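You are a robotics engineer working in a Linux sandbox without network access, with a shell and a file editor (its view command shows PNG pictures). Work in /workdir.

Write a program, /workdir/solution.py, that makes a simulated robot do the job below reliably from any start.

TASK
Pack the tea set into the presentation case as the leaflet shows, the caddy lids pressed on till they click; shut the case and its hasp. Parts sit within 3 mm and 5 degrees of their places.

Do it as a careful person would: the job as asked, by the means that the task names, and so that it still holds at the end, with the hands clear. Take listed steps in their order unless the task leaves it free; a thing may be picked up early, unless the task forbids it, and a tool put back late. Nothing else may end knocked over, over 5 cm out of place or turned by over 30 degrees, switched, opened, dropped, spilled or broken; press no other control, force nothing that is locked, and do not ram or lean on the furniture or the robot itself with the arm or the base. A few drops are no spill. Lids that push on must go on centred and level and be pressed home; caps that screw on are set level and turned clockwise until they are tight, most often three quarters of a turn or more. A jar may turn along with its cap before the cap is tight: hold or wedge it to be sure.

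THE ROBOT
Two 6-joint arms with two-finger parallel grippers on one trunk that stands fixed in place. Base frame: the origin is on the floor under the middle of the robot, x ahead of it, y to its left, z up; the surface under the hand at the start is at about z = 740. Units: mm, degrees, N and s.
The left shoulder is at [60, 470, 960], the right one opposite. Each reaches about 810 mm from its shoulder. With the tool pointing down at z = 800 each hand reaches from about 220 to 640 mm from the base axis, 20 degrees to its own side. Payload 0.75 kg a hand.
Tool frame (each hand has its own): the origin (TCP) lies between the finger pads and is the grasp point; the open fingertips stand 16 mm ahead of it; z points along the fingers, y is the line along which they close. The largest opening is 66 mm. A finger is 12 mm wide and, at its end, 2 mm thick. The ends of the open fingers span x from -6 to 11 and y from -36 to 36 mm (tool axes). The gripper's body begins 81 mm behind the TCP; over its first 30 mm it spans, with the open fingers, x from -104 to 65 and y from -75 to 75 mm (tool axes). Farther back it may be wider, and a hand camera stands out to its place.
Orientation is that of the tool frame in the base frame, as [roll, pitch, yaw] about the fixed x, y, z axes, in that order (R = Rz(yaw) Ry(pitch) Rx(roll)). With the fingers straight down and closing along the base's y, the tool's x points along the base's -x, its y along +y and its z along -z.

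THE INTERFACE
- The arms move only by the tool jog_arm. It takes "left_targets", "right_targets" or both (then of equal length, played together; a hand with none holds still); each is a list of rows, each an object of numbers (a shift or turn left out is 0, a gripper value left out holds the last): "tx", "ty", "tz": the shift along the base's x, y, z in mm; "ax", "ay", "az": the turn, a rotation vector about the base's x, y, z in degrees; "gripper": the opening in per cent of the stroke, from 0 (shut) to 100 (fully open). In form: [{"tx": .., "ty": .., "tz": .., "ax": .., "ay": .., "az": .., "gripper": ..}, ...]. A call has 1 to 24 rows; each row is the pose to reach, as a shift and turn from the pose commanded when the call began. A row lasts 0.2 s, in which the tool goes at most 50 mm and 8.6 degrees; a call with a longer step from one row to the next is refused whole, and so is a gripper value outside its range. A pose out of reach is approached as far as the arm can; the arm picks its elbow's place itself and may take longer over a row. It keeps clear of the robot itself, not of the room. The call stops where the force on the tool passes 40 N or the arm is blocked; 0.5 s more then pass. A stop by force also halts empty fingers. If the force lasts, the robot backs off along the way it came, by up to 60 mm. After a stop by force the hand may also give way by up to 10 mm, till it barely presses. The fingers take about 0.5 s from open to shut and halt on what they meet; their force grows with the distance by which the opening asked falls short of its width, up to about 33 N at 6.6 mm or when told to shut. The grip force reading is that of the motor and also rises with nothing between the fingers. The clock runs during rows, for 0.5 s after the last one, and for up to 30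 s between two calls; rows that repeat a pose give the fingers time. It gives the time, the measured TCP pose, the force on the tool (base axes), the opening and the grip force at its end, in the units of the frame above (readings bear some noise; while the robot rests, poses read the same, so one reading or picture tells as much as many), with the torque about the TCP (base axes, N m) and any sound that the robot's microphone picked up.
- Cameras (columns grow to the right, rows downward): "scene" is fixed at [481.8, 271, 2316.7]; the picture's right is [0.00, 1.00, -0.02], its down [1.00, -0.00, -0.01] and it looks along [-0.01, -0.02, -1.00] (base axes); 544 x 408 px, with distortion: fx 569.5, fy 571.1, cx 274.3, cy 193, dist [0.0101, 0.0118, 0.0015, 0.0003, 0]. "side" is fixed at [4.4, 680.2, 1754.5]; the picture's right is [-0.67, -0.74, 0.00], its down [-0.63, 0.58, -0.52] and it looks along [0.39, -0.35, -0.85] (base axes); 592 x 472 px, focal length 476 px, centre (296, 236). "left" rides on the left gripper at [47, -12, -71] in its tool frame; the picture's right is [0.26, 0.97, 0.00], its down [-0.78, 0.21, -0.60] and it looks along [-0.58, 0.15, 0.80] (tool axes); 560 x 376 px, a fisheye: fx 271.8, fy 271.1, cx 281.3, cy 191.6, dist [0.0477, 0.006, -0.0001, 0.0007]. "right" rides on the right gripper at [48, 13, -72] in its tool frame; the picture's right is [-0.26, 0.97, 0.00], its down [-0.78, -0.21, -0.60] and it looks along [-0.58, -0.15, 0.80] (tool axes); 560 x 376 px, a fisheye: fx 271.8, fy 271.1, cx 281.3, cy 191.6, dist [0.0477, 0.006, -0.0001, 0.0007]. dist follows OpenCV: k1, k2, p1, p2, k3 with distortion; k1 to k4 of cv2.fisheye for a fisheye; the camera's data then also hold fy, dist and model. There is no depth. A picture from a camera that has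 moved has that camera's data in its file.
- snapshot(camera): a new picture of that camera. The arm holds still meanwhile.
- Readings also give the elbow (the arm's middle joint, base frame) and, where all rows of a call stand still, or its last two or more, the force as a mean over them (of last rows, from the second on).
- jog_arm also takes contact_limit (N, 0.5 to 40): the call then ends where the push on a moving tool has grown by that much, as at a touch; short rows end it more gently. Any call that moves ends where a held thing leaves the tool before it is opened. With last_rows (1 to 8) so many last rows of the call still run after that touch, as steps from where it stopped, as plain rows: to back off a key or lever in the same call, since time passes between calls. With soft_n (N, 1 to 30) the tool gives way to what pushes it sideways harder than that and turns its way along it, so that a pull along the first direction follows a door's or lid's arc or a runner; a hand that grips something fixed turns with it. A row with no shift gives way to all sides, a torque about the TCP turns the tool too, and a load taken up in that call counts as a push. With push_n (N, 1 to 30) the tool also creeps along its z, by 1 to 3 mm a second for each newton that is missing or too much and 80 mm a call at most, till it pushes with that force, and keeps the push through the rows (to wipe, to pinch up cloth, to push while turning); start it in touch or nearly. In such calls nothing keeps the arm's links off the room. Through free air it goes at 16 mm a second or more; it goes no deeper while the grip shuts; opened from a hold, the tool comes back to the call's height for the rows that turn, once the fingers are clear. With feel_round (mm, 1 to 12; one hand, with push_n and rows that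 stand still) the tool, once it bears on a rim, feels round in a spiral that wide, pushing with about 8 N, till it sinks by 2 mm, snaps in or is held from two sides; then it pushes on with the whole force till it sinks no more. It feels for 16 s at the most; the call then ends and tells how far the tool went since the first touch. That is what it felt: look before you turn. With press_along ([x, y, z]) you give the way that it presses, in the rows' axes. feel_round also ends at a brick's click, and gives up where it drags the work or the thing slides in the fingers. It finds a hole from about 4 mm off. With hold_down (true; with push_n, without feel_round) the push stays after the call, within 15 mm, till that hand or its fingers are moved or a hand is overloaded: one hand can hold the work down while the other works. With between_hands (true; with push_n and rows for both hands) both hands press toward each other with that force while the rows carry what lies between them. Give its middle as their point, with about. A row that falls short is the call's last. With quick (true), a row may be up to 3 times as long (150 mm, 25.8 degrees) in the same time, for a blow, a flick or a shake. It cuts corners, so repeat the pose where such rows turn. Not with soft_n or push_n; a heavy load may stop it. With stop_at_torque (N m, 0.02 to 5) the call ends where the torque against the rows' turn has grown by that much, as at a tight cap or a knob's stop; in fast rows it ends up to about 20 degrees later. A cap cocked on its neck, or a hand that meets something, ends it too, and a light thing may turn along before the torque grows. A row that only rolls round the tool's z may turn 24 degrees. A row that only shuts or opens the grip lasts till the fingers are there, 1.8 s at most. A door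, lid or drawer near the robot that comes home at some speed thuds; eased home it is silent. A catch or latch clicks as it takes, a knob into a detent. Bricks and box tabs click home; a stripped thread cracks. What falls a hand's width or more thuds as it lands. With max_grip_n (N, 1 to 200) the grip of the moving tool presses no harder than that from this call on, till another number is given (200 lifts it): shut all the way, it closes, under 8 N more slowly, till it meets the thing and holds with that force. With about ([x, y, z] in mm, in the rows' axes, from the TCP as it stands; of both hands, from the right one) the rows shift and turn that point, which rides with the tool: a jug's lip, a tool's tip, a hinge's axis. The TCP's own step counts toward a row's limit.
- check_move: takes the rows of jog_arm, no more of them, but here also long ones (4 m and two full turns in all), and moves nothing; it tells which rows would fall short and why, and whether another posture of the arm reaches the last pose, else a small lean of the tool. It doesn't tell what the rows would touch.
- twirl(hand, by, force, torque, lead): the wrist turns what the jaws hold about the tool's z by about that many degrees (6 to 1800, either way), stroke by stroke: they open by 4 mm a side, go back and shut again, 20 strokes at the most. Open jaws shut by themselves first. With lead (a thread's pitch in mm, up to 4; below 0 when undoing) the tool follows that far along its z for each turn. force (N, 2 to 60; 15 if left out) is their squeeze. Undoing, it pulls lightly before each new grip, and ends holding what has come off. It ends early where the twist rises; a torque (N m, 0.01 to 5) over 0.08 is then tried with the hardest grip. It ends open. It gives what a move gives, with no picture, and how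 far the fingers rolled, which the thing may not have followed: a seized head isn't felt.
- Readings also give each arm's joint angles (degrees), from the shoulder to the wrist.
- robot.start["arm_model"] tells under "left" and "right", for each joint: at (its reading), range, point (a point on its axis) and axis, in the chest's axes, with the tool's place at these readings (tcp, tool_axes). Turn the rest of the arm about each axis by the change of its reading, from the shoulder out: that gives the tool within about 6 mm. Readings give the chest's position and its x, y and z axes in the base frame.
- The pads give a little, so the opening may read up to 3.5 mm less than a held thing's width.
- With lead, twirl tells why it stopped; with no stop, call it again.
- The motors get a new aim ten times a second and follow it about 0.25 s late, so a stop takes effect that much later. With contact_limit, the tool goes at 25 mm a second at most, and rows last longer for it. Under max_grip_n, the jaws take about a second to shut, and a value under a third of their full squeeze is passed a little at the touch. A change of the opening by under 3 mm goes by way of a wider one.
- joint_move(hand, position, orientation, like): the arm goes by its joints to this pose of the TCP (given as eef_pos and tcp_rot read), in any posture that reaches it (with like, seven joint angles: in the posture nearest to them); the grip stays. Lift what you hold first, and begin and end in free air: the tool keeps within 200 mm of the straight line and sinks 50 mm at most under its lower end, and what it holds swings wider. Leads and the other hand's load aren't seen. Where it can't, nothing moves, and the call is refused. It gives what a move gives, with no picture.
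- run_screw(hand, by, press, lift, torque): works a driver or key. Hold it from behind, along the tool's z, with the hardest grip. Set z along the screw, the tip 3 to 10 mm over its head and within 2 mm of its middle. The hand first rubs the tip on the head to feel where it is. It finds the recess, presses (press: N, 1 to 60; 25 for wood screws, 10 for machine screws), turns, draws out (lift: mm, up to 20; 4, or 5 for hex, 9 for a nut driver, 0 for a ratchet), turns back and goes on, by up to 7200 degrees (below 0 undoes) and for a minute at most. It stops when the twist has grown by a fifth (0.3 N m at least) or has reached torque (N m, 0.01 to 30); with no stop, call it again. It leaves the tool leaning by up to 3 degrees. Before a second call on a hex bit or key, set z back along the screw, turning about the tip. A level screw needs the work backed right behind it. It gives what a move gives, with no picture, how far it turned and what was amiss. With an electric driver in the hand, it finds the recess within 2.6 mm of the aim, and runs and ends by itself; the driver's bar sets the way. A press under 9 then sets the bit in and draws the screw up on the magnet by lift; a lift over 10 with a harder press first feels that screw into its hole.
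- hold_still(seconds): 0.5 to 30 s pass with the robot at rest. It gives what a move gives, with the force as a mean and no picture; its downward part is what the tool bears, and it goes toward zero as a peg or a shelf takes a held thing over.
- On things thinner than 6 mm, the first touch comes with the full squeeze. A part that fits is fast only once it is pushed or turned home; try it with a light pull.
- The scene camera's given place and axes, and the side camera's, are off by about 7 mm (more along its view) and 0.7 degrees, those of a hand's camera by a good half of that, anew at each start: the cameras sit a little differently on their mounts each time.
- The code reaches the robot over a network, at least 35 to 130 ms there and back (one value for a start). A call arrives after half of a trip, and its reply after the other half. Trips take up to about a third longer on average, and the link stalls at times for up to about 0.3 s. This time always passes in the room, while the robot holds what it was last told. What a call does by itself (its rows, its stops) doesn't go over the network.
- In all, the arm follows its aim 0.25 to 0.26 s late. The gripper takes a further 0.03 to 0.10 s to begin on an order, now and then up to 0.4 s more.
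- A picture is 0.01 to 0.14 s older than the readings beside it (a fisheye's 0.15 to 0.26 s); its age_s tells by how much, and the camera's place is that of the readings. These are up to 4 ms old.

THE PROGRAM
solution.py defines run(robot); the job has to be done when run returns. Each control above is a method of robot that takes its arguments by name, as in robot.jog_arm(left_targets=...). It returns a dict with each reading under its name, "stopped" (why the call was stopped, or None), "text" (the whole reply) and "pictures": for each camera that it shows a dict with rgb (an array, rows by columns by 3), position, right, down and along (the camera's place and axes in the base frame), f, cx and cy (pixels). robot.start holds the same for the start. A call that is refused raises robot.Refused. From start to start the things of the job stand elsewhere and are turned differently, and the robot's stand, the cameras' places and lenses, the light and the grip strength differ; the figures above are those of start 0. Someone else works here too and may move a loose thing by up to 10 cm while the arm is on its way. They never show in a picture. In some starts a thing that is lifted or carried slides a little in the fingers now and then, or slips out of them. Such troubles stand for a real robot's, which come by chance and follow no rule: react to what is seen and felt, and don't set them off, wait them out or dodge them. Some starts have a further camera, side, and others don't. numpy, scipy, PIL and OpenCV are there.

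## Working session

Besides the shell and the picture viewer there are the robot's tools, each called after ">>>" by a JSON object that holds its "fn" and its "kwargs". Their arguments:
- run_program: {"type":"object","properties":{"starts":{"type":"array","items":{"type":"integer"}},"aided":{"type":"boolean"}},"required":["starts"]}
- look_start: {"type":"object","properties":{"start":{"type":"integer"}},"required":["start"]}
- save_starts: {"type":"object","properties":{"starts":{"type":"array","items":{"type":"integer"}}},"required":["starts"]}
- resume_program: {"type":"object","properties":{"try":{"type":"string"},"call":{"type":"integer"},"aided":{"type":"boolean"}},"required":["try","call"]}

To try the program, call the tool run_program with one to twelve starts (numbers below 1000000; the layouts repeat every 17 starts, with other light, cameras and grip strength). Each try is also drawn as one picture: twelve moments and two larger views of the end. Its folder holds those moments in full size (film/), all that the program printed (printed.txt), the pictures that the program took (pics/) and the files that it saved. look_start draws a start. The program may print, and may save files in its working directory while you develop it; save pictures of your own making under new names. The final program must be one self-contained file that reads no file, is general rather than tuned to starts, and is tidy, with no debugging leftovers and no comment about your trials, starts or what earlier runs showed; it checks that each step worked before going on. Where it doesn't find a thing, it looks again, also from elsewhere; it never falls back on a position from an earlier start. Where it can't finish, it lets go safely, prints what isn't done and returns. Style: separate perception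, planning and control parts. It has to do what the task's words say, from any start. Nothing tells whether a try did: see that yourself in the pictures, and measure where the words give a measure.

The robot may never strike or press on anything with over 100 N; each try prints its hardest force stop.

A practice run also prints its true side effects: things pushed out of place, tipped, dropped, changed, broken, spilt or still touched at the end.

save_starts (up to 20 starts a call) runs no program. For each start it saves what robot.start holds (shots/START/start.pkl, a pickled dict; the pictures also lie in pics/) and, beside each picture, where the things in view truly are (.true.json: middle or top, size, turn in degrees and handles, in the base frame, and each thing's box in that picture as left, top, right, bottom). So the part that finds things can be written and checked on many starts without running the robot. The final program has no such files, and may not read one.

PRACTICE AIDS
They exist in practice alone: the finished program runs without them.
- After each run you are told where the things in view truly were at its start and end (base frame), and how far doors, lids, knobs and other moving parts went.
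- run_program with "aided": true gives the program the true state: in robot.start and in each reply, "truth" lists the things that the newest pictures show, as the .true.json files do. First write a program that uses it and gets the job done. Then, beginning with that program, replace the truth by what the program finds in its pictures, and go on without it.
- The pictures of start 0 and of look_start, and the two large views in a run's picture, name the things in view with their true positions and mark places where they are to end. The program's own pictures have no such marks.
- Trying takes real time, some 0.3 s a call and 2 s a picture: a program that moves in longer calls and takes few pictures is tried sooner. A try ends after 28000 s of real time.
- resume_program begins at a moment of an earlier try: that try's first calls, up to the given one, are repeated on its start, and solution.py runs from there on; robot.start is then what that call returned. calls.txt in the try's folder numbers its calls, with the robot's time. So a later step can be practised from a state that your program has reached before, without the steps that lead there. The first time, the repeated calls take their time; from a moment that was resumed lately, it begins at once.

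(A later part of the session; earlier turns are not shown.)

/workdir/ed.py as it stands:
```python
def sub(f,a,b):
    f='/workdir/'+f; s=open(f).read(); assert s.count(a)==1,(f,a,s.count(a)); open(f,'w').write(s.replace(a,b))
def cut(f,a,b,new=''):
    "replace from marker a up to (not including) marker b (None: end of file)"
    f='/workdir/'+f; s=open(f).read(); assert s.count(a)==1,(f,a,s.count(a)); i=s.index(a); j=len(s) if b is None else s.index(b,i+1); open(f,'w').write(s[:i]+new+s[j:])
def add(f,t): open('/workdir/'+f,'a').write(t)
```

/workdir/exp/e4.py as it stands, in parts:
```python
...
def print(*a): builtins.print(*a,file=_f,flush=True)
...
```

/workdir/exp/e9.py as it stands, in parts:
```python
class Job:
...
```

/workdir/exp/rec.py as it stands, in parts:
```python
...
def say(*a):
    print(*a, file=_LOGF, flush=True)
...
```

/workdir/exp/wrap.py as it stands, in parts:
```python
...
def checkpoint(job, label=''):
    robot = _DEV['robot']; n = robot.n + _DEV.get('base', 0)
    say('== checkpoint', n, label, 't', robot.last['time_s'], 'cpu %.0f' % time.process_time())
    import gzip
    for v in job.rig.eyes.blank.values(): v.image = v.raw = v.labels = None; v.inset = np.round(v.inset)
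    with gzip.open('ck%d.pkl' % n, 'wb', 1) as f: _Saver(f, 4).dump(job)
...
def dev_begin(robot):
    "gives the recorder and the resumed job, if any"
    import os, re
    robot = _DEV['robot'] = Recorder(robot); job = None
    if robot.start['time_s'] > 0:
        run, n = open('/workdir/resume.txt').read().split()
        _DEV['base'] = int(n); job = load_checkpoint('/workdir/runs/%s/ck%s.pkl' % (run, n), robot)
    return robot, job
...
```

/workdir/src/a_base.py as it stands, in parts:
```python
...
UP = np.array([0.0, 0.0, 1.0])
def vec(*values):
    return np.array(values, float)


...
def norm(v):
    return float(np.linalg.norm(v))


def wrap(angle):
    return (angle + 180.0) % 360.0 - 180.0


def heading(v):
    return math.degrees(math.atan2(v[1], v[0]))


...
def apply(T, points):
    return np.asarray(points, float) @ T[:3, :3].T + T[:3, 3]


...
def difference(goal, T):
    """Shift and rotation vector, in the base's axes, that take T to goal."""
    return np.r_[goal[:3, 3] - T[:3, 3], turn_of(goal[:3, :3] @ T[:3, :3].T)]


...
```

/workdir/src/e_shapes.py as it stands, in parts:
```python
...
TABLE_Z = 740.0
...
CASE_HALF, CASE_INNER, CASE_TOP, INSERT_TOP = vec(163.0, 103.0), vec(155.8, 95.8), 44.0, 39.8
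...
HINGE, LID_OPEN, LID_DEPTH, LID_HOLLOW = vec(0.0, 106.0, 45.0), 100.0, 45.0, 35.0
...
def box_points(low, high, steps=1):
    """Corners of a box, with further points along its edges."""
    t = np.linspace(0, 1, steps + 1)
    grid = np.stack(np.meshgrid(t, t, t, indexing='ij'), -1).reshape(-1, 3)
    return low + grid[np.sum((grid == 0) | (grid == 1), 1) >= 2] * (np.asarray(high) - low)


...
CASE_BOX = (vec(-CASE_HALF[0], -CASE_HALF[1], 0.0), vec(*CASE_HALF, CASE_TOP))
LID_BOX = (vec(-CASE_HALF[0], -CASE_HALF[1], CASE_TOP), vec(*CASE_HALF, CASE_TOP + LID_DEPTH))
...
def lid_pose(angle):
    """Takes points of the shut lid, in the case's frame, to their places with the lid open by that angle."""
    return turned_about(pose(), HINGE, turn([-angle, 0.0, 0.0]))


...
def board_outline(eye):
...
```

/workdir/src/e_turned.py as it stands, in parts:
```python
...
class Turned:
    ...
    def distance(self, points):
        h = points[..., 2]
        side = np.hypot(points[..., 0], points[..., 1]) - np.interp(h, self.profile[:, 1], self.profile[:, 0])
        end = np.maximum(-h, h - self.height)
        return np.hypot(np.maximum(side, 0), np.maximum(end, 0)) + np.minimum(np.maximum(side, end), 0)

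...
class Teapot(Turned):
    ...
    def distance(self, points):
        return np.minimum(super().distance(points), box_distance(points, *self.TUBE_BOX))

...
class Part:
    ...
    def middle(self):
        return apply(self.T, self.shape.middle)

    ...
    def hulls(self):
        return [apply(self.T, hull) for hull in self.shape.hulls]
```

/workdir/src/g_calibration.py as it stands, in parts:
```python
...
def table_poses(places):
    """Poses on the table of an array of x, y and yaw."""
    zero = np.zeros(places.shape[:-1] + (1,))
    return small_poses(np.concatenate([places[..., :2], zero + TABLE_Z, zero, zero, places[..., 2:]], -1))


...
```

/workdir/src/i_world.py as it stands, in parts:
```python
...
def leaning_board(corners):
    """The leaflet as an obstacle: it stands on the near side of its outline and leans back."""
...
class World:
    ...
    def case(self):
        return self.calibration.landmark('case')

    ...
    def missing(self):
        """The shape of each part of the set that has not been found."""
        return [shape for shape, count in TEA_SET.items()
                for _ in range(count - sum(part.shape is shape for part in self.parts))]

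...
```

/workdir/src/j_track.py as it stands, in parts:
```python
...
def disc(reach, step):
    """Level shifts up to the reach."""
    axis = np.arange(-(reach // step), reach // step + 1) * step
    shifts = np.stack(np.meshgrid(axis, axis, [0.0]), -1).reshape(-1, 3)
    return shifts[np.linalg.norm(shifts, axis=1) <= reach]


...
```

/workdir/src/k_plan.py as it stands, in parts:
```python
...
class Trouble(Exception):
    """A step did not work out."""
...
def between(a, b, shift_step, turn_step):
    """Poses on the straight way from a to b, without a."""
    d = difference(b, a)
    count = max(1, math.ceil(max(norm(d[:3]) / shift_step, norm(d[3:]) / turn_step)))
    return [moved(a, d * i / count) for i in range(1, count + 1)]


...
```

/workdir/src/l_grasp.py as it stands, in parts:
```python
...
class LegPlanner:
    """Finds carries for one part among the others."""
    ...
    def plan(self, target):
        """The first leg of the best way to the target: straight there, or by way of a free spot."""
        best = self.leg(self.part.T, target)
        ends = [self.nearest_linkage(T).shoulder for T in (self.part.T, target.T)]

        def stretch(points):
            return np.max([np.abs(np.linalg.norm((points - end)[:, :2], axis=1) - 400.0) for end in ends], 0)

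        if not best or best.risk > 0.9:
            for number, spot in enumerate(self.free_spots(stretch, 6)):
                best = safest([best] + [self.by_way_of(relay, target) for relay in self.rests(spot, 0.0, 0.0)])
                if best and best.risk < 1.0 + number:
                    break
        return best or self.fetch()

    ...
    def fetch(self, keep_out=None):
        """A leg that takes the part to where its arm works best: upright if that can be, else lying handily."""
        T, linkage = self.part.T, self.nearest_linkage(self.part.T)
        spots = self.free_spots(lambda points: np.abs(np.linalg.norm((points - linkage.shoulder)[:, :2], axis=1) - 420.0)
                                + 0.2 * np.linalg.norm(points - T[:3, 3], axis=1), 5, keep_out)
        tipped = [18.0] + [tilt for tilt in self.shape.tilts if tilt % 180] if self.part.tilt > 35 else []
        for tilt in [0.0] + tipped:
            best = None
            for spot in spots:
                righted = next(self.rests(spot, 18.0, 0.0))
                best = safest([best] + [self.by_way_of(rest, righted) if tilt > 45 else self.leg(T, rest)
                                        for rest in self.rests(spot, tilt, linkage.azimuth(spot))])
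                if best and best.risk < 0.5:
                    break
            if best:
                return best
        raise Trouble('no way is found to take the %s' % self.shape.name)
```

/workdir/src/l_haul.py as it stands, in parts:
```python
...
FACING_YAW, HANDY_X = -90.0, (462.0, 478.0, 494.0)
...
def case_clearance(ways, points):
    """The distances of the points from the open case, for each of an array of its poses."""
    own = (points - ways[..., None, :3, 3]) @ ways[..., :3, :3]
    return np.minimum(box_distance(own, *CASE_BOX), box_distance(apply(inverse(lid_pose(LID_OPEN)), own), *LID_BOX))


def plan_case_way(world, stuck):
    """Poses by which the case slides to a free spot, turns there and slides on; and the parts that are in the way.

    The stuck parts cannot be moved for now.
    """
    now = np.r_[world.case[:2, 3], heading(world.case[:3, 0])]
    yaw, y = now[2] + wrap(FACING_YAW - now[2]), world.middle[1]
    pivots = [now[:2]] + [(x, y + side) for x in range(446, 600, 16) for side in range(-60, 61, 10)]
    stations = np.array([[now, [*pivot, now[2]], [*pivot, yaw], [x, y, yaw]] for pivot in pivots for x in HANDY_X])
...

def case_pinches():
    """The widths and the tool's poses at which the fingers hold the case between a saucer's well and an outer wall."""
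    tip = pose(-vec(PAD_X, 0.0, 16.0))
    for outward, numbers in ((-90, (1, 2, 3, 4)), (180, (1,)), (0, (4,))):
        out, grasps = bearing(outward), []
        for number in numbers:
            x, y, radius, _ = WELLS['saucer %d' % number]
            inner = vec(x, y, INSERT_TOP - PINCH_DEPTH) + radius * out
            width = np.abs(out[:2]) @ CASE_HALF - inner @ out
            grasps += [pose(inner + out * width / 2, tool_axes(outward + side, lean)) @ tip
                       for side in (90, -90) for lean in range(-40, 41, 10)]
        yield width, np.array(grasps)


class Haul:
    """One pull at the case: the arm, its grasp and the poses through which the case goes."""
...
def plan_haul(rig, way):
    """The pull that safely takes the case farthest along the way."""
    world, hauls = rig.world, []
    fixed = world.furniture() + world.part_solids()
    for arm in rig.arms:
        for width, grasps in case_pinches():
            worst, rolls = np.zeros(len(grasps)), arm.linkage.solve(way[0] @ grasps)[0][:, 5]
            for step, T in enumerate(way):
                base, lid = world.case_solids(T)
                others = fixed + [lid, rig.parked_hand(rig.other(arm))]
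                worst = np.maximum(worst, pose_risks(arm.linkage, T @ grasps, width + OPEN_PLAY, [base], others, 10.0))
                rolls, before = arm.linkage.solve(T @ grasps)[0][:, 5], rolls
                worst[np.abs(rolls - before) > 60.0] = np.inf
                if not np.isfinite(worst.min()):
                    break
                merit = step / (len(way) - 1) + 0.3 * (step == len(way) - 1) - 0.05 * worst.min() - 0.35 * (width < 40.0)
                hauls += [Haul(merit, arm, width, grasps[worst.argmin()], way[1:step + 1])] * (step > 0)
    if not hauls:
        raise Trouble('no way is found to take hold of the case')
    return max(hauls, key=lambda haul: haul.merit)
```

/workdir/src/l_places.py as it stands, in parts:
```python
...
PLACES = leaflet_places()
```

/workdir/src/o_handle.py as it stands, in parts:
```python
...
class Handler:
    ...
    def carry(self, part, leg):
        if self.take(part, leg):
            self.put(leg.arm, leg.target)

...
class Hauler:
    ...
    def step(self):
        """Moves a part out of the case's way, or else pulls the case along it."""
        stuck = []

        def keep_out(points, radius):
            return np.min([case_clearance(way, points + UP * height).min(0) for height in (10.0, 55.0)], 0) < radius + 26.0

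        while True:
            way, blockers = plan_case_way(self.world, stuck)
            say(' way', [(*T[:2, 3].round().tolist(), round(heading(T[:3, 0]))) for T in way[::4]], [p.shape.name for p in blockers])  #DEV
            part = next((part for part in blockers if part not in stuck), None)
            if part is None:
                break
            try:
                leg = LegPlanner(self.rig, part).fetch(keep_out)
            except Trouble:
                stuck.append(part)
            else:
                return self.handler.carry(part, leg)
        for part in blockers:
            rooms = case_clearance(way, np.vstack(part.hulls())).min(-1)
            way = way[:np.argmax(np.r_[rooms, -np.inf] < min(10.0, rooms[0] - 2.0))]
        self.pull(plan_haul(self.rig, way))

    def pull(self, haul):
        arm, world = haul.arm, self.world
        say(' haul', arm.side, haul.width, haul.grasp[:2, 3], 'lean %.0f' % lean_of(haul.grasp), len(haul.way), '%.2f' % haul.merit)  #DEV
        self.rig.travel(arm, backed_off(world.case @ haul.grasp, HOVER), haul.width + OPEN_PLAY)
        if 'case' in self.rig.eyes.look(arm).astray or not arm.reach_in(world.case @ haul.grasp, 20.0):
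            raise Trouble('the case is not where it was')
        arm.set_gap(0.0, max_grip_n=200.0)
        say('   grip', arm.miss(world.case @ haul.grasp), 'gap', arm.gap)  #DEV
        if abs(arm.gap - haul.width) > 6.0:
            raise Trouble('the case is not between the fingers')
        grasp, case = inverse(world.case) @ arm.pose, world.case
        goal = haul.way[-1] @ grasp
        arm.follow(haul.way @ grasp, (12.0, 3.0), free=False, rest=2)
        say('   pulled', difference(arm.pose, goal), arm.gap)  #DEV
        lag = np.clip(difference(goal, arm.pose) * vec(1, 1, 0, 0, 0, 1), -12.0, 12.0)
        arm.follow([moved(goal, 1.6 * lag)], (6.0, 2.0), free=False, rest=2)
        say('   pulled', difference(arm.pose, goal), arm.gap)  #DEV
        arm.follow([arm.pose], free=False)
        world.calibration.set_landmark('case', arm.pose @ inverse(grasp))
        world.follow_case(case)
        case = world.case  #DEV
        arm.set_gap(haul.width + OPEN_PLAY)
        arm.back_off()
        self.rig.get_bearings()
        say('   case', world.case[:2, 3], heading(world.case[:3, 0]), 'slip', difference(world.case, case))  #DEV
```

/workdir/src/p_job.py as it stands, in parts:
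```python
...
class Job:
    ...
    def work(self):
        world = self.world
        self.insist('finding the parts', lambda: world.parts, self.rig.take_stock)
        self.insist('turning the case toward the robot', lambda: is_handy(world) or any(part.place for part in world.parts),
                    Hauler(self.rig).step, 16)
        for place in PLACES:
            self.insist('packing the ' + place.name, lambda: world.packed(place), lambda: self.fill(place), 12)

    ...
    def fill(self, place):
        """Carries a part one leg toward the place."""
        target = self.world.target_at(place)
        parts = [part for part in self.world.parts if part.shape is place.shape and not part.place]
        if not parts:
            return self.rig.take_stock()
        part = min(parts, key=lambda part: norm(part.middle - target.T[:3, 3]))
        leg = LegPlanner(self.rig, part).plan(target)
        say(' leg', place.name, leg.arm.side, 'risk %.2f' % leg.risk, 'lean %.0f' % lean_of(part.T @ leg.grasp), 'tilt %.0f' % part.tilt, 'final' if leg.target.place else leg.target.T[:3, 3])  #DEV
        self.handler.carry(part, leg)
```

```bash
cd /workdir && ./py - <<'E'
from ed import *
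cut('src/l_haul.py','def plan_case_way(world, stuck):','def case_pinches','''def cheapest_way(world, stations, costs, detour):
    """Of the case's ways through four stations (x, y, yaw) each, the cheapest; and the parts that are in its way.

    detour is what it costs to move a part.
    """
    ways = table_poses(np.concatenate([np.linspace(stations[:, i], stations[:, i + 1], count, axis=1)
                                       for i, count in enumerate((6, 15, 6))], 1))
    y = world.middle[1]

    def shortfall(rooms, margin):
        return np.maximum(np.minimum(margin, rooms[0, 0] - 2.0) - rooms.min(1), 0.0)

    for T in world.boards:
        edges = apply(T, board_outline(UP).point) * vec(1, 1, 0) + UP * (TABLE_Z + CASE_TOP / 2)
        costs += (shortfall(case_clearance(ways, edges[np.abs(edges[:, 1] - y) < 290.0]).min(-1), 6.0) / 7.0) ** 2
    if world.leaflet is not None:
        corners = np.vstack([box_points(*CASE_BOX, 3), apply(lid_pose(LID_OPEN), box_points(*LID_BOX, 3))])
        corners = corners @ np.swapaxes(ways[..., :3, :3], -1, -2) + ways[..., None, :3, 3]
        costs += shortfall(leaning_board(world.leaflet).distance(corners).min(-1), 10.0) / 2.0
    blocked = {}
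    for part in world.parts:
        if not part.place and abs(part.middle[1] - y) < 360.0:
            points = np.vstack(part.hulls())
            blocked[part] = shortfall(case_clearance(ways, points[::len(points) // 24 | 1]).min(-1), 14.0) > 0.0
            costs += detour * blocked[part]
    best = costs.argmin()
    corners = table_poses(stations[best])
    way = [corners[0]] + [T for a, b in zip(corners, corners[1:]) if norm(difference(a, b)) > 1.0
                          for T in between(a, b, 16.0, 6.0)]
    return np.array(way), [part for part in blocked if blocked[part][best]]


def way_round(world):
    """The way by which the case slides to a free spot, turns there and slides on; and the parts that are in it."""
    now = np.r_[world.case[:2, 3], heading(world.case[:3, 0])]
    yaw, y = now[2] + wrap(FACING_YAW - now[2]), world.middle[1]
    pivots = [now[:2]] + [(x, y + side) for x in range(446, 600, 16) for side in range(-60, 61, 10)]
    stations = np.array([[now, [*pivot, now[2]], [*pivot, yaw], [x, y, yaw]] for pivot in pivots for x in HANDY_X])
    costs = (np.linalg.norm(np.diff(stations[..., :2], axis=1), axis=-1).sum(1) / 120.0
             + np.maximum(stations[:, 1, 0] - 520.0, 0.0) / 30.0 + np.abs(stations[:, 3, 0] - 470.0) / 25.0)
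    return cheapest_way(world, stations, costs, 1.5)


def way_aside(world, part):
    """A free way by which the case slides away from a part."""
    now = np.r_[world.case[:2, 3], heading(world.case[:3, 0])]
    ends = now + disc(80.0, 10.0)
    ends = ends[(ends[:, 0] > HANDY_X[0] - 18.0) & (ends[:, 0] < max(now[0], 560.0))]
    costs = -case_clearance(table_poses(ends), part.middle[None])[:, 0] / 10.0
    return cheapest_way(world, np.stack([now + 0 * ends, ends, ends, ends], 1), costs, 100.0)[0]


''')
cut('src/o_handle.py',"        stuck = []\n","    def pull(self",'''        way, blockers = way_round(self.world)
        say(' way', [(*T[:2, 3].round().tolist(), round(heading(T[:3, 0]))) for T in way[::4]], [p.shape.name for p in blockers])  #DEV

        def keep_out(points, radius):
            return np.min([case_clearance(way, points + UP * height).min(0) for height in (10.0, 55.0)], 0) < radius + 26.0

        for part in blockers:
            leg = LegPlanner(self.rig, part).fetch(keep_out)
            if leg:
                return self.handler.carry(part, leg)
        self.pull(way_aside(self.world, blockers[0]) if blockers else way)

''')
sub('src/o_handle.py','''    def pull(self, haul):
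        arm, world = haul.arm, self.world
''','''    def pull(self, way):
        haul, world = plan_haul(self.rig, way), self.world
        arm = haul.arm
''')
sub('src/l_grasp.py','''            if best:
                return best
        raise Trouble('no way is found to take the %s' % self.shape.name)
''','''            if best:
                return best
        return None
''')
sub('src/l_grasp.py','"""A leg that takes the part to where its arm works best: upright if that can be, else lying handily."""','"""A leg that takes the part to where its arm works best, upright if that can be, else lying handily; or None."""')
sub('src/l_grasp.py','''"""The first leg of the best way to the target: straight there, or by way of a free spot."""''','''"""The first leg of the best way to the target, straight there or by way of a free spot; or None."""''')
sub('src/l_haul.py','''                merit = step / (len(way) - 1) + 0.3 * (step == len(way) - 1) - 0.05 * worst.min() - 0.35 * (width < 40.0)
                hauls += [Haul(merit, arm, width, grasps[worst.argmin()], way[1:step + 1])] * (step > 0)
''','''                if step:
                    merit = step / (len(way) - 1) + 0.3 * (step == len(way) - 1) - 0.05 * worst.min() - 0.35 * (width < 40.0)
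                    hauls.append(Haul(merit, arm, width, grasps[worst.argmin()], way[1:step + 1]))
''')
sub('src/p_job.py','''        leg = LegPlanner(self.rig, part).plan(target)
''','''        leg = LegPlanner(self.rig, part).plan(target)
        if not leg:
            raise Trouble('no way is found to take the %s' % part.shape.name)
''')
E
(timeout 570 ./py exp/mock.py 11 0 1 2 3 4 5 6 7  > /tmp/m1.txt 2>&1 &  timeout 570 ./py exp/mock.py 13 14 15 16 12 10 9 8 > /tmp/m2.txt 2>&1; wait); cat /tmp/m1.txt /tmp/m2.txt | grep -v -E "risk 0\.[0-4].*final" | cut -c1-170
```

```text
===== 11 [548.09  60.36] [468.  66.]
 way [(548.0, 60.0, 179), (494.0, 66.0, 179), (494.0, 66.0, -158), (494.0, 66.0, -136), (494.0, 66.0, -113), (494.0, 66.0, -90)] ['saucer', 'saucer', 'red caddy', 'cup']
 way [(548.0, 60.0, 179), (494.0, 66.0, 179), (494.0, 66.0, -158), (494.0, 66.0, -136), (494.0, 66.0, -113), (494.0, 66.0, -90)] ['saucer', 'red caddy', 'cup']
 way [(548.0, 60.0, 179), (494.0, 66.0, 179), (494.0, 66.0, -158), (494.0, 66.0, -136), (494.0, 66.0, -113), (494.0, 66.0, -90)] ['saucer', 'cup']
 way [(548.0, 60.0, 179), (494.0, 66.0, 179), (494.0, 66.0, -158), (494.0, 66.0, -136), (494.0, 66.0, -113), (494.0, 66.0, -90)] ['saucer']
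 haul left 48.300000000000004 [ 34.   -78.85] lean 0 5 1.29
 way [(498.0, 120.0, 179), (494.0, 66.0, 179), (494.0, 66.0, -158), (494.0, 66.0, -136), (494.0, 66.0, -113), (494.0, 66.0, -90)] ['saucer']
 way [(498.0, 120.0, 179), (494.0, 66.0, 179), (494.0, 66.0, -158), (494.0, 66.0, -136), (494.0, 66.0, -113), (494.0, 66.0, -90)] []
 haul left 48.300000000000004 [-40.   -78.85] lean 0 21 1.29
 leg red caddy left risk 0.94 lean 0 tilt 0 [292.   2. 740.]
 leg red caddy right risk 0.58 lean 20 tilt 0 final
 leg green caddy left risk 0.80 lean 0 tilt 0 [292.   2. 740.]
 leg red lid left risk 0.67 lean 30 tilt 0 final
 leg green lid left risk 0.80 lean 0 tilt 0 [292.   2. 740.]
 leg saucer 2 right risk 0.64 lean 0 tilt 0 [292.   2. 740.]
 leg saucer 3 right risk 0.65 lean 20 tilt 0 final
 leg cup 1 right risk 0.56 lean 0 tilt 0 [292.   2. 740.]
 leg cup 2 right risk 0.75 lean 30 tilt 0 final
 leg scoop right risk 4.70 lean 20 tilt 0 final
calls 465 cpu 59
===== 0 [502.77 179.29] [462. 140.]
 way [(503.0, 179.0, -10), (446.0, 170.0, -10), (446.0, 170.0, -33), (446.0, 170.0, -56), (446.0, 170.0, -79), (457.0, 150.0, -90)] ['sieve', 'saucer', 'cup']
 way [(503.0, 179.0, -10), (446.0, 170.0, -10), (446.0, 170.0, -33), (446.0, 170.0, -56), (446.0, 170.0, -79), (457.0, 150.0, -90)] ['saucer', 'cup']
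 way [(503.0, 179.0, -10), (446.0, 170.0, -10), (446.0, 170.0, -33), (446.0, 170.0, -56), (446.0, 170.0, -79), (457.0, 150.0, -90)] ['cup']
 way [(503.0, 179.0, -10), (446.0, 170.0, -10), (446.0, 170.0, -33), (446.0, 170.0, -56), (446.0, 170.0, -79), (457.0, 150.0, -90)] []
 haul left 48.300000000000004 [-34.   -78.85] lean 0 21 1.29
Traceback (most recent call last):
  File "/workdir/exp/mock.py", line 71, in <module>
    try: job.work()
         ~~~~~~~~^^
  File "/workdir/src/p_job.py", line 20, in work
    self.insist('packing the ' + place.name, lambda: world.packed(place), lambda: self.fill(place), 12)
    ~~~~~~~~~~~^^^^^^^^^^^^^^^^^^^^^^^^^^^^^^^^^^^^^^^^^^^^^^^^^^^^^^^^^^^^^^^^^^^^^^^^^^^^^^^^^^^^^^^^
  File "/workdir/src/p_job.py", line 28, in insist
    step()
    ~~~~^^
  File "/workdir/src/p_job.py", line 20, in <lambda>
    self.insist('packing the ' + place.name, lambda: world.packed(place), lambda: self.fill(place), 12)
                                                                                  ~~~~~~~~~^^^^^^^
  File "/workdir/src/p_job.py", line 61, in fill
    return self.rig.take_stock()
           ~~~~~~~~~~~~~~~~~~~^^
  File "/workdir/src/n_rig.py", line 63, in take_stock
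    views = self.survey(self.busy_points(self.get_bearings()))
                        ~~~~~~~~~~~~~~~~^^^^^^^^^^^^^^^^^^^^^
  File "/workdir/src/n_rig.py", line 131, in busy_points
    chart, world = Chart(view, TABLE_Z + 15.0), self.world
                   ~~~~~^^^^^^^^^^^^^^^^^^^^^^
  File "/workdir/src/f_layout.py", line 13, in __init__
    self.labels = sample(view.labels, view.project(self.points), GREY, cv2.INTER_NEAREST)
                         ^^^^^^^^^^^
AttributeError: 'NoneType' object has no attribute 'labels'
===== 13 [468.26  72.12] [466.  68.]
 leg teapot left risk 0.54 lean 0 tilt 0 final
 leg red caddy right risk 0.61 lean 30 tilt 0 final
 leg green caddy left risk 0.79 lean 0 tilt 0 [290. -20. 740.]
 leg red lid left risk 0.58 lean 30 tilt 0 final
 leg green lid left risk 0.79 lean 0 tilt 0 [290. -20. 740.]
 leg saucer 2 right risk 0.63 lean 0 tilt 0 [290.   4. 740.]
 leg saucer 3 right risk 1.46 lean 40 tilt 0 [290. -56. 740.]
 leg cup 1 right risk 0.56 lean 0 tilt 0 [290.   4. 740.]
packing the cup 2: no way is found to take the cup
!! trouble: no way is found to take the cup
packing the cup 2: no way is found to take the cup
!! trouble: no way is found to take the cup
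packing the cup 2: no way is found to take the cup
!! trouble: no way is found to take the cup
packing the cup 2: no way is found to take the cup
!! trouble: no way is found to take the cup
packing the cup 2: no way is found to take the cup
!! trouble: no way is found to take the cup
packing the cup 2: no way is found to take the cup
!! trouble: no way is found to take the cup
packing the cup 2: no way is found to take the cup
!! trouble: no way is found to take the cup
packing the cup 2: no way is found to take the cup
!! trouble: no way is found to take the cup
packing the cup 2: no way is found to take the cup
!! trouble: no way is found to take the cup
packing the cup 2: no way is found to take the cup
!! trouble: no way is found to take the cup
packing the cup 2: no way is found to take the cup
!! trouble: no way is found to take the cup
packing the cup 2: no way is found to take the cup
!! trouble: no way is found to take the cup
FAILED packing the cup 2
calls 323 cpu 32
===== 14 [494.49 -31.94] [456. -26.]
 leg teapot left risk 1.20 lean 10 tilt 0 final
 leg pitcher left risk 0.80 lean 0 tilt 0 [280.  18. 740.]
 leg sieve left risk 0.87 lean 40 tilt 0 final
 leg red caddy left risk 0.79 lean 0 tilt 0 [280.  18. 740.]
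 leg green caddy left risk 0.64 lean 0 tilt 0 [280.  18. 740.]
 leg red lid left risk 0.75 lean 0 tilt 0 [280.  18. 740.]
 leg green lid left risk 0.74 lean 0 tilt 0 [280.  18. 740.]
 leg saucer 2 right risk 0.60 lean 10 tilt 0 final
 leg cup 1 right risk 0.64 lean 30 tilt 0 final
 leg cup 3 right risk 0.61 lean 7 tilt 63 [ 472.   -390.    751.79]
 leg cup 4 right risk 0.52 lean 35 tilt 65 final
packing the scoop: no way is found to take the scoop
!! trouble: no way is found to take the scoop
packing the scoop: no way is found to take the scoop
!! trouble: no way is found to take the scoop
packing the scoop: no way is found to take the scoop
!! trouble: no way is found to take the scoop
packing the scoop: no way is found to take the scoop
!! trouble: no way is found to take the scoop
packing the scoop: no way is found to take the scoop
!! trouble: no way is found to take the scoop
packing the scoop: no way is found to take the scoop
!! trouble: no way is found to take the scoop
packing the scoop: no way is found to take the scoop
!! trouble: no way is found to take the scoop
packing the scoop: no way is found to take the scoop
!! trouble: no way is found to take the scoop
packing the scoop: no way is found to take the scoop
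!! trouble: no way is found to take the scoop
packing the scoop: no way is found to take the scoop
!! trouble: no way is found to take the scoop
packing the scoop: no way is found to take the scoop
!! trouble: no way is found to take the scoop
packing the scoop: no way is found to take the scoop
!! trouble: no way is found to take the scoop
FAILED packing the scoop
calls 391 cpu 83
===== 15 [623.48 217.54] [498. 226.]
 way [(623.0, 218.0, -19), (567.0, 217.0, -19), (510.0, 216.0, -19), (510.0, 216.0, -43), (510.0, 216.0, -66), (510.0, 216.0, -90)] ['saucer', 'saucer', 'pitcher', 'green
 way [(623.0, 218.0, -19), (567.0, 217.0, -19), (510.0, 216.0, -19), (510.0, 216.0, -43), (510.0, 216.0, -66), (510.0, 216.0, -90)] ['saucer', 'pitcher', 'green caddy']
 way [(623.0, 218.0, -19), (567.0, 217.0, -19), (510.0, 216.0, -19), (510.0, 216.0, -43), (510.0, 216.0, -66), (510.0, 216.0, -90)] ['pitcher', 'green caddy']
 way [(623.0, 218.0, -19), (567.0, 217.0, -19), (510.0, 216.0, -19), (510.0, 216.0, -43), (510.0, 216.0, -66), (510.0, 216.0, -90)] ['green caddy']
 way [(623.0, 218.0, -19), (567.0, 217.0, -19), (510.0, 216.0, -19), (510.0, 216.0, -43), (510.0, 216.0, -66), (510.0, 216.0, -90)] []
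 haul left 48.300000000000004 [-108.    -78.85] lean 0 23 1.29
 leg teapot lid left risk 0.51 lean 20 tilt 0 final
 leg saucer 3 right risk 0.99 lean 30 tilt 0 [322.  54. 740.]
 leg cup 2 right risk 1.39 lean 45 tilt 0 [322.  42. 740.]
 leg cup 3 right risk 0.57 lean 0 tilt 0 [378.  -6. 748.]
 leg cup 4 right risk 0.57 lean 0 tilt 0 [378.  -6. 748.]
 leg scoop right risk 2.17 lean 5 tilt 5 [410. -42. 748.]
 leg scoop left risk 1.78 lean 10 tilt 0 final
calls 465 cpu 64
===== 16 [ 652.2  -158.84] [ 458. -148.]
 way [(652.0, -159.0, -179), (589.0, -165.0, -179), (558.0, -168.0, -167), (558.0, -168.0, -143), (558.0, -168.0, -120), (558.0, -168.0, -96), (518.0, -158.0, -90)] ['gre
 way [(652.0, -159.0, -179), (589.0, -165.0, -179), (558.0, -168.0, -167), (558.0, -168.0, -143), (558.0, -168.0, -120), (558.0, -168.0, -96), (518.0, -158.0, -90)] []
 haul right 48.300000000000004 [110.82 -78.85] lean 10 27 1.27
 leg teapot left risk 0.41 lean 19 tilt 19 [562. 208. 748.]
 leg teapot left risk 0.12 lean 0 tilt 0 [562. 208. 748.]
 leg teapot left risk 0.12 lean 0 tilt 0 [562. 208. 748.]
 leg teapot left risk 0.12 lean 0 tilt 0 [562. 208. 748.]
 leg teapot left risk 0.12 lean 0 tilt 0 [562. 208. 748.]
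 leg teapot left risk 0.12 lean 0 tilt 0 [562. 208. 748.]
 leg teapot left risk 0.12 lean 0 tilt 0 [562. 208. 748.]
 leg teapot left risk 0.12 lean 0 tilt 0 [562. 208. 748.]
 leg teapot left risk 0.12 lean 0 tilt 0 [562. 208. 748.]
 leg teapot left risk 0.12 lean 0 tilt 0 [562. 208. 748.]
 leg teapot left risk 0.12 lean 0 tilt 0 [562. 208. 748.]
 leg teapot left risk 0.12 lean 0 tilt 0 [562. 208. 748.]
FAILED packing the teapot
calls 187 cpu 39
===== 12 [493.81 -27.91] [502. -26.]
 way [(494.0, -28.0, 4), (462.0, -26.0, -7), (462.0, -26.0, -31), (462.0, -26.0, -55), (462.0, -26.0, -78)] ['pitcher', 'saucer', 'teapot lid']
 way [(494.0, -28.0, 4), (462.0, -26.0, -7), (462.0, -26.0, -31), (462.0, -26.0, -55), (462.0, -26.0, -78)] ['saucer', 'teapot lid']
 way [(494.0, -28.0, 4), (462.0, -26.0, -7), (462.0, -26.0, -31), (462.0, -26.0, -55), (462.0, -26.0, -78)] ['teapot lid']
 way [(494.0, -28.0, 4), (462.0, -26.0, -7), (462.0, -26.0, -31), (462.0, -26.0, -55), (462.0, -26.0, -78)] []
 haul right 48.300000000000004 [-40.   -78.85] lean 0 18 1.28
 leg teapot left risk 0.68 lean 10 tilt 0 final
 leg pitcher left risk 0.62 lean 30 tilt 0 final
 leg sieve left risk 0.56 lean 30 tilt 0 final
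 leg red caddy left risk 0.64 lean 0 tilt 0 [326.  -6. 740.]
 leg green caddy left risk 0.58 lean 0 tilt 0 [326.  -6. 740.]
 leg red lid left risk 0.76 lean 0 tilt 0 [326.  -6. 740.]
 leg green lid left risk 0.82 lean 20 tilt 0 [326.  -6. 740.]
 leg saucer 1 right risk 1.13 lean 30 tilt 0 final
 leg saucer 3 right risk 1.08 lean 30 tilt 0 [ 462. -450.  748.]
 leg cup 1 right risk 0.51 lean 30 tilt 0 final
 leg scoop right risk 1.59 lean 10 tilt 0 final
calls 442 cpu 41
===== 10 [504.69  71.1 ] [458.  80.]
 way [(505.0, 71.0, -92)] []
 haul right 48.300000000000004 [108.   -78.85] lean 0 3 1.29
 leg teapot left risk 0.51 lean 0 tilt 0 final
 leg red caddy left risk 1.09 lean 0 tilt 0 [298. 148. 740.]
 leg red caddy right risk 0.73 lean 30 tilt 0 final
 leg green caddy left risk 0.80 lean 0 tilt 0 [282. -56. 740.]
 leg red lid left risk 0.61 lean 30 tilt 0 final
 leg green lid left risk 0.81 lean 0 tilt 0 [282. -56. 740.]
 leg saucer 2 right risk 0.64 lean 0 tilt 0 [282.   4. 740.]
 leg saucer 3 right risk 0.77 lean 20 tilt 0 final
 leg cup 1 right risk 0.57 lean 0 tilt 0 [282.   4. 740.]
 leg cup 2 right risk 0.92 lean 31 tilt 63 [ 407.05 -250.86  760.11]
 leg cup 2 right risk 0.65 lean 23 tilt 63 final
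 leg scoop right risk 2.01 lean 0 tilt 0 [306.   4. 740.]
 leg scoop left risk 1.65 lean 10 tilt 0 final
calls 421 cpu 105
===== 9 [468.82 -27.09] [472. -30.]
 leg teapot left risk 0.75 lean 10 tilt 0 final
 leg pitcher left risk 0.67 lean 30 tilt 0 final
 leg sieve left risk 0.60 lean 30 tilt 0 final
 leg red caddy left risk 0.64 lean 0 tilt 0 [296.   2. 740.]
 leg green caddy left risk 0.58 lean 0 tilt 0 [296.   2. 740.]
 leg red lid left risk 0.73 lean 0 tilt 0 [296.   2. 740.]
 leg green lid left risk 0.66 lean 0 tilt 0 [296.   2. 740.]
 leg saucer 2 right risk 0.51 lean 10 tilt 0 final
 leg saucer 4 right risk 0.55 lean 4 tilt 14 final
 leg cup 3 right risk 0.51 lean 32 tilt 62 final
 leg scoop right risk 1.59 lean 10 tilt 0 final
calls 371 cpu 19
===== 8 [484.24  10.54] [466.  12.]
 way [(484.0, 11.0, -175), (478.0, 22.0, -158), (478.0, 22.0, -135), (478.0, 22.0, -113), (478.0, 22.0, -90)] ['teapot lid']
 way [(484.0, 11.0, -175), (478.0, 22.0, -158), (478.0, 22.0, -135), (478.0, 22.0, -113), (478.0, 22.0, -90)] []
 haul left 48.300000000000004 [-40.   -78.85] lean 0 17 1.28
 leg teapot left risk 1.32 lean 23 tilt 16 [354. 332. 748.]
 leg teapot left risk 0.59 lean 10 tilt 0 final
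 leg pitcher left risk 0.51 lean 20 tilt 0 final
 leg red caddy left risk 0.76 lean 0 tilt 0 [290.  -4. 740.]
 leg green caddy left risk 0.66 lean 0 tilt 0 [290.  -4. 740.]
 leg red lid left risk 0.74 lean 0 tilt 0 [290.  -4. 740.]
 leg green lid left risk 0.76 lean 12 tilt 12 [290.  -4. 740.]
 leg saucer 1 right risk 0.64 lean 0 tilt 0 [290.  -4. 740.]
 leg saucer 2 right risk 0.83 lean 20 tilt 0 final
 leg cup 1 right risk 1.02 lean 40 tilt 0 final
 leg scoop right risk 1.69 lean 10 tilt 0 final
calls 428 cpu 31
```

```bash
cd /workdir && cat > exp/e10.py <<'E'

def run(robot):
    robot, job = dev_begin(robot)
    job = job or Job(robot)
    del PLACES[:]
    try:
        job.work()
    except Trouble as e:
        print('FAILED', e)
    checkpoint(job, 'end')
    print('calls', robot.n, 'case', job.world.case[:2, 3], heading(job.world.case[:3, 0]), 'missing', [s.name for s in job.world.missing()])
E
./build exp/rec.py exp/wrap.py exp/e10.py
```

```text
2943 solution.py
```

>>> {"fn": "run_program", "kwargs": {"starts": [8,7,0,6], "aided": true}}

```text
start 8: the program ran to its end; ended at 177 s after 71 calls; force stops 0; side effects: none; picture: runs/017_start8/film.png
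truly, at the start (base frame, mm): presentation case middle [482.0, 10.0, 762.0], turned -175.0 degrees; teapot middle [278.0, 377.0, 770.0], turned -99.0 degrees; infuser middle [304.0, 240.0, 764.0], turned -138.0 degrees; teapot lid middle [392.0, 204.0, 757.0], turned -66.0 degrees; pitcher middle [524.0, 514.0, 765.0], turned -174.0 degrees; tea sieve middle [600.0, 273.0, 757.0], turned -17.0 degrees; red caddy middle [397.0, 419.0, 777.0], turned 86.0 degrees; green caddy middle [514.0, 378.0, 777.0], turned 132.0 degrees; bamboo saucer middle [319.0, -221.0, 755.0], turned -170.0 degrees; flowered cup middle [560.0, -418.0, 765.0], turned 81.0 degrees; bamboo saucer middle [341.0, -317.0, 755.0], turned 83.0 degrees; flowered cup middle [569.0, -341.0, 765.0], turned 34.0 degrees; bamboo saucer middle [537.0, -208.0, 755.0], turned 59.0 degrees; flowered cup middle [364.0, -487.0, 757.0], turned 111.0 degrees; bamboo saucer middle [459.0, -369.0, 755.0], turned -15.0 degrees; flowered cup middle [725.0, -252.0, 757.0], turned 93.0 degrees
truly, at the end (base frame, mm): presentation case middle [469.0, 3.0, 762.0], turned -92.0 degrees; teapot middle [278.0, 377.0, 770.0], turned -99.0 degrees; infuser middle [304.0, 240.0, 764.0], turned -138.0 degrees; teapot lid middle [407.0, 256.0, 760.0], turned -21.0 degrees; pitcher middle [524.0, 514.0, 765.0], turned -174.0 degrees; tea sieve middle [600.0, 273.0, 757.0], turned -17.0 degrees; red caddy middle [397.0, 419.0, 777.0], turned 86.0 degrees; green caddy middle [514.0, 378.0, 777.0], turned 132.0 degrees; bamboo saucer middle [321.0, -230.0, 755.0], turned -170.0 degrees; flowered cup middle [562.0, -427.0, 765.0], turned 81.0 degrees; bamboo saucer middle [343.0, -326.0, 755.0], turned 83.0 degrees; flowered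 cup middle [571.0, -350.0, 765.0], turned 35.0 degrees; bamboo saucer middle [539.0, -217.0, 755.0], turned 59.0 degrees; flowered cup middle [364.0, -487.0, 757.0], turned 111.0 degrees; bamboo saucer middle [461.0, -378.0, 755.0], turned -16.0 degrees; flowered cup middle [725.0, -252.0, 757.0], turned 93.0 degrees
calls 71 case [477.    6.1] -91.54928330457692 missing []

start 7: the program ran to its end; ended at 196 s after 82 calls; force stops 0; side effects: none; picture: runs/017_start7/film.png
truly, at the start (base frame, mm): presentation case middle [551.0, 23.0, 762.0], turned 21.0 degrees; teapot middle [312.0, 347.0, 773.0], turned -179.0 degrees; infuser middle [295.0, 175.0, 759.0], turned 28.0 degrees; teapot lid middle [301.0, 115.0, 752.0], turned 34.0 degrees; pitcher middle [333.0, 489.0, 769.0], turned 39.0 degrees; tea sieve middle [587.0, 526.0, 749.0], turned -126.0 degrees; red caddy middle [468.0, 358.0, 777.0], turned -55.0 degrees; green caddy middle [537.0, 277.0, 777.0], turned 105.0 degrees; bamboo saucer middle [294.0, -20.0, 747.0], turned -131.0 degrees; flowered cup middle [441.0, -273.0, 765.0], turned 95.0 degrees; bamboo saucer middle [432.0, -180.0, 755.0], turned -5.0 degrees; flowered cup middle [270.0, -354.0, 760.0], turned -131.0 degrees; bamboo saucer middle [716.0, -321.0, 747.0], turned -174.0 degrees; flowered cup middle [531.0, -303.0, 765.0], turned 88.0 degrees; bamboo saucer middle [372.0, -436.0, 754.0], turned 165.0 degrees; flowered cup middle [325.0, -229.0, 765.0], turned -146.0 degrees
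truly, at the end (base frame, mm): presentation case middle [474.0, 17.0, 762.0], turned -89.0 degrees; teapot middle [313.0, 348.0, 773.0], turned -178.0 degrees; infuser middle [295.0, 175.0, 759.0], turned 28.0 degrees; teapot lid middle [301.0, 115.0, 752.0], turned 34.0 degrees; pitcher middle [333.0, 490.0, 769.0], turned 39.0 degrees; tea sieve middle [587.0, 526.0, 749.0], turned -126.0 degrees; red caddy middle [469.0, 360.0, 777.0], turned -55.0 degrees; green caddy middle [538.0, 279.0, 777.0], turned 105.0 degrees; bamboo saucer middle [294.0, -20.0, 747.0], turned -131.0 degrees; flowered cup middle [442.0, -274.0, 765.0], turned 95.0 degrees; bamboo saucer middle [317.0, -142.0, 747.0], turned 2.0 degrees; flowered cup middle [270.0, -354.0, 760.0], turned -131.0 degrees; bamboo saucer middle [716.0, -321.0, 747.0], turned -174.0 degrees; flowered cup middle [532.0, -304.0, 765.0], turned 88.0 degrees; bamboo saucer middle [373.0, -438.0, 754.0], turned 165.0 degrees; flowered cup middle [326.0, -230.0, 765.0], turned -146.0 degrees
calls 82 case [477.4  21.6] -88.76849322850173 missing []

start 0: the program ran to its end; ended at 324 s after 124 calls; force stops 0; side effects: none; picture: runs/017_start0/film.png
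truly, at the start (base frame, mm): presentation case middle [495.0, 180.0, 762.0], turned -9.0 degrees; teapot middle [343.0, 543.0, 773.0], turned -90.0 degrees; infuser middle [256.0, 389.0, 757.0], turned 88.0 degrees; teapot lid middle [622.0, 674.0, 752.0], turned -16.0 degrees; pitcher middle [424.0, 557.0, 773.0], turned -70.0 degrees; tea sieve middle [494.0, 405.0, 757.0], turned 65.0 degrees; red caddy middle [580.0, 601.0, 777.0], turned -177.0 degrees; green caddy middle [595.0, 396.0, 777.0], turned -166.0 degrees; bamboo saucer middle [328.0, -13.0, 754.0], turned -47.0 degrees; flowered cup middle [619.0, 2.0, 757.0], turned 177.0 degrees; bamboo saucer middle [395.0, -332.0, 747.0], turned -3.0 degrees; flowered cup middle [570.0, -162.0, 765.0], turned -88.0 degrees; bamboo saucer middle [430.0, -61.0, 755.0], turned -90.0 degrees; flowered cup middle [401.0, -224.0, 765.0], turned -98.0 degrees; bamboo saucer middle [381.0, -142.0, 755.0], turned -2.0 degrees; flowered cup middle [684.0, -176.0, 757.0], turned -161.0 degrees
truly, at the end (base frame, mm): presentation case middle [453.0, 147.0, 762.0], turned -88.0 degrees; teapot middle [347.0, 555.0, 773.0], turned -90.0 degrees; infuser middle [256.0, 389.0, 757.0], turned 88.0 degrees; teapot lid middle [622.0, 674.0, 752.0], turned -16.0 degrees; pitcher middle [428.0, 568.0, 773.0], turned -70.0 degrees; tea sieve middle [471.0, 464.0, 757.0], turned 2.0 degrees; red caddy middle [584.0, 610.0, 777.0], turned -178.0 degrees; green caddy middle [597.0, 405.0, 777.0], turned -167.0 degrees; bamboo saucer middle [328.0, -78.0, 755.0], turned -65.0 degrees; flowered cup middle [455.0, -164.0, 765.0], turned -102.0 degrees; bamboo saucer middle [395.0, -332.0, 747.0], turned -3.0 degrees; flowered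 cup middle [569.0, -163.0, 765.0], turned -87.0 degrees; bamboo saucer middle [429.0, -63.0, 755.0], turned -89.0 degrees; flowered cup middle [401.0, -227.0, 765.0], turned -98.0 degrees; bamboo saucer middle [380.0, -145.0, 755.0], turned -1.0 degrees; flowered cup middle [684.0, -176.0, 757.0], turned -161.0 degrees
calls 124 case [464.  142.9] -88.36635022070135 missing ['infuser']

start 6: the program ran to its end; ended at 106 s after 43 calls; force stops 0; side effects: none; picture: runs/017_start6/film.png
truly, at the start (base frame, mm): presentation case middle [566.0, 143.0, 762.0], turned 175.0 degrees; teapot middle [445.0, 588.0, 773.0], turned -163.0 degrees; infuser middle [428.0, 456.0, 764.0], turned -47.0 degrees; teapot lid middle [516.0, 371.0, 760.0], turned 2.0 degrees; pitcher middle [616.0, 382.0, 773.0], turned 14.0 degrees; tea sieve middle [351.0, 479.0, 757.0], turned -91.0 degrees; red caddy middle [447.0, 386.0, 777.0], turned 16.0 degrees; green caddy middle [617.0, 454.0, 777.0], turned -100.0 degrees; bamboo saucer middle [369.0, -102.0, 755.0], turned -6.0 degrees; flowered cup middle [487.0, -137.0, 765.0], turned 10.0 degrees; bamboo saucer middle [360.0, -188.0, 755.0], turned 152.0 degrees; flowered cup middle [374.0, -283.0, 765.0], turned -149.0 degrees; bamboo saucer middle [592.0, -314.0, 755.0], turned 75.0 degrees; flowered cup middle [603.0, -112.0, 765.0], turned 145.0 degrees; bamboo saucer middle [546.0, -230.0, 755.0], turned 107.0 degrees; flowered cup middle [722.0, -200.0, 757.0], turned 136.0 degrees
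truly, at the end (base frame, mm): presentation case middle [472.0, 117.0, 762.0], turned -89.0 degrees; teapot middle [445.0, 588.0, 773.0], turned -163.0 degrees; infuser middle [428.0, 456.0, 764.0], turned -47.0 degrees; teapot lid middle [516.0, 371.0, 760.0], turned 2.0 degrees; pitcher middle [616.0, 382.0, 773.0], turned 14.0 degrees; tea sieve middle [351.0, 479.0, 757.0], turned -91.0 degrees; red caddy middle [447.0, 386.0, 777.0], turned 16.0 degrees; green caddy middle [617.0, 454.0, 777.0], turned -100.0 degrees; bamboo saucer middle [369.0, -102.0, 755.0], turned -6.0 degrees; flowered cup middle [487.0, -137.0, 765.0], turned 10.0 degrees; bamboo saucer middle [360.0, -188.0, 755.0], turned 152.0 degrees; flowered cup middle [374.0, -283.0, 765.0], turned -149.0 degrees; bamboo saucer middle [592.0, -314.0, 755.0], turned 75.0 degrees; flowered cup middle [603.0, -112.0, 765.0], turned 145.0 degrees; bamboo saucer middle [546.0, -230.0, 755.0], turned 107.0 degrees; flowered cup middle [722.0, -200.0, 757.0], turned 136.0 degrees
calls 43 case [472.1 122.4] -88.3572038562 missing []
```

```bash
cd /workdir; cut -c1-260 runs/017_start0/log.txt | head -90; grep -h -E "haul|pulled|slip|grip" runs/017_start[678]/log.txt | cut -c1-200
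```

```text
== checkpoint 0 finding the parts t 0.0 cpu 6
  stock [('teapot', np.float64(0.69), array([354., 539., 773.]), 0), ('cup', np.float64(0.68), array([626.,  -4., 757.]), 0), ('cup', np.float64(0.7), array([ 690., -184.,  757.]), 0), ('cup', np.float64(0.67), array([ 575., -169.,  765.]), 0)] unsure 4 spots 
  stock [] unsure 0 spots 0 missing ['infuser']
== checkpoint 58 turning the case toward the robot t 170.8 cpu 40
 way [(503.0, 179.0, -10), (446.0, 170.0, -10), (446.0, 170.0, -33), (446.0, 170.0, -56), (446.0, 170.0, -79), (457.0, 150.0, -90)] ['sieve', 'saucer', 'cup']
   hover #61 sieve merit 0.90 d [-0.5  0.1  0.3 -0.   0.   4.1] tilt 0.0 {'l': '67/68'} 
   reached [0.3 1.7 0.7]
   grip [ 0.3  0.1 -0.7] gap 55.2 width 55.6
   put risk 0.09
   held #69 sieve merit 0.80 d [-1.1 -0.2  0.7 -0.7 -0.1 -0.2] tilt 0.6 {'l': '25/26'} 
   above [-0.3  0.7  0.1]
   seated [0.1 0.8 1.1]
   left #74 sieve merit 0.90 d [ 1.   1.1  0.5  0.   0.  -4.1] tilt 0.0 {'l': '38/39'} 
== checkpoint 74 turning the case toward the robot t 211.4 cpu 47
 way [(503.0, 179.0, -10), (446.0, 170.0, -10), (446.0, 170.0, -33), (446.0, 170.0, -56), (446.0, 170.0, -79), (457.0, 150.0, -90)] ['saucer', 'cup']
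   hover #77 saucer merit 0.83 d [-0.4 -1.2  0.9 -1.3 -0.2  0.2] tilt 16.7 {'c': '195/205', 'l': '4/9', 'r': '32/33'} 
   reached [-0.   0.3 -0.8]
   grip [ 0.3  0.2 -1.4] gap 55.0 width 55.95757575757576
   put risk 0.07
   held #84 saucer merit 0.83 d [ 0.3  0.6  1.3  0.3  0.  -0. ] tilt 0.6 {'c': '209/234', 'r': '14/19'} 
   above [-0.2  1.1  0.1]
   seated [0.2 1.2 0.7]
   left #89 saucer merit 0.83 d [-0.8  0.8 -0.2 -0.   0.   0.8] tilt 0.0 {'c': '248/269', 'r': '33/35'} 
== checkpoint 89 turning the case toward the robot t 238.7 cpu 50
 way [(503.0, 179.0, -10), (446.0, 170.0, -10), (446.0, 170.0, -33), (446.0, 170.0, -56), (446.0, 170.0, -79), (457.0, 150.0, -90)] ['cup']
   hover #91 cup merit 0.75 d [-0.3 -1.6  0.3 -0.   0.  -0. ] tilt 0.0 {'c': '65/70', 'r': '16/19'} 
   reached [-1.4  1.2 -1.1]
   grip [ 1.  -0.9  0.2] gap 47.3 width 49.6
   put risk 0.44
   held #99 cup merit 0.71 d [-4.4  5.   2.9  8.9  8.1 -0.1] tilt 12.3 {'r': '18/19'} 
   put risk 1.94
   held #103 cup merit 0.64 d [ 0.6 -0.4 -0.1 -0.2 -0.5  0.1] tilt 0.6 {'c': '68/132', 'r': '3/14'} 
   above [ 0.1 -0.2  1. ]
   seated [-0.1  2.5  3.2]
   seated [-0.4  3.7  2.6]
   left #109 cup merit 0.73 d [-2.6  7.6  0.4 -0.   0.  -0.1] tilt 0.0 {'c': '92/124', 'r': '31/34'} 
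== checkpoint 109 turning the case toward the robot t 281.8 cpu 55
 way [(503.0, 179.0, -10), (446.0, 170.0, -10), (446.0, 170.0, -33), (446.0, 170.0, -56), (446.0, 170.0, -79), (457.0, 150.0, -90)] []
 haul left 48.300000000000004 [-34.  -78.9] lean 0 21 1.29
   reached [-1.   0.9 -0.1]
   grip [-1.2  0.5 -0.2] gap 48.6
   pulled [ 3.3  5.3 -0.   0.3  0.2  2.2] 48.6
   pulled [ 1.3  0.3 -0.3  0.2 -0.1  0.5] 48.6
   case [464.  142.9] -88.36635022070135 slip [0.4 1.9 0.  0.  0.  1.1]
== checkpoint 124 end t 324.1 cpu 62
 haul left 48.300000000000004 [ 34.  -78.9] lean 0 23 1.29
   grip [ 0.7  0.8 -2. ] gap 48.3
   pulled [ 7.2  4.6  0.5 -0.  -0.5 -0.4] 48.3
   pulled [-2.8 -2.6  0.7 -0.1 -0.6  1.7] 48.3
   case [472.1 122.4] -88.3572038562 slip [-2.6  0.5  0.   0.   0.  -0. ]
   grip [-1.1 -0.7 -1.8] gap 53.5 width 55.95757575757576
 haul right 48.300000000000004 [-114.   -78.9] lean 0 12 0.45
   grip [-0.1 -0.3 -0.4] gap 48.0
   pulled [-3.8  3.4 -1.  -0.2 -0.1  3.8] 48.0
   pulled [-4.5  2.4 -1.2 -0.1  0.  -1.3] 48.0
   case [521.1  23.7] -38.06697507209258 slip [-0.1  2.6  0.   0.   0.   0.5]
 haul left 48.300000000000004 [-108.   -78.9] lean 0 12 1.29
   grip [ 0.3  0.9 -0.5] gap 48.0
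   pulled [ 6.5  5.7  0.6  0.  -0.2  2.1] 48.0
   pulled [-2.8 -3.   0.8 -0.2 -0.2  0.6] 48.0
   case [477.4  21.6] -88.76849322850173 slip [ 0.9 -0.4  0.   0.   0.   0.6]
   grip [-0.4  0.  -0.7] gap 11.9 width 13.0
 haul left 48.300000000000004 [-31.3 -78.9] lean 10 17 1.28
   grip [0.6 0.  0.8] gap 48.3
   pulled [-0.2  1.1 -0.   0.3  0.2 -2.2] 48.3
   pulled [ 0.1 -3.  -0.  -0.   0.2 -0.3] 48.3
   case [477.    6.1] -91.54928330457692 slip [-0.6 -2.4  0.   0.   0.  -1.2]
```

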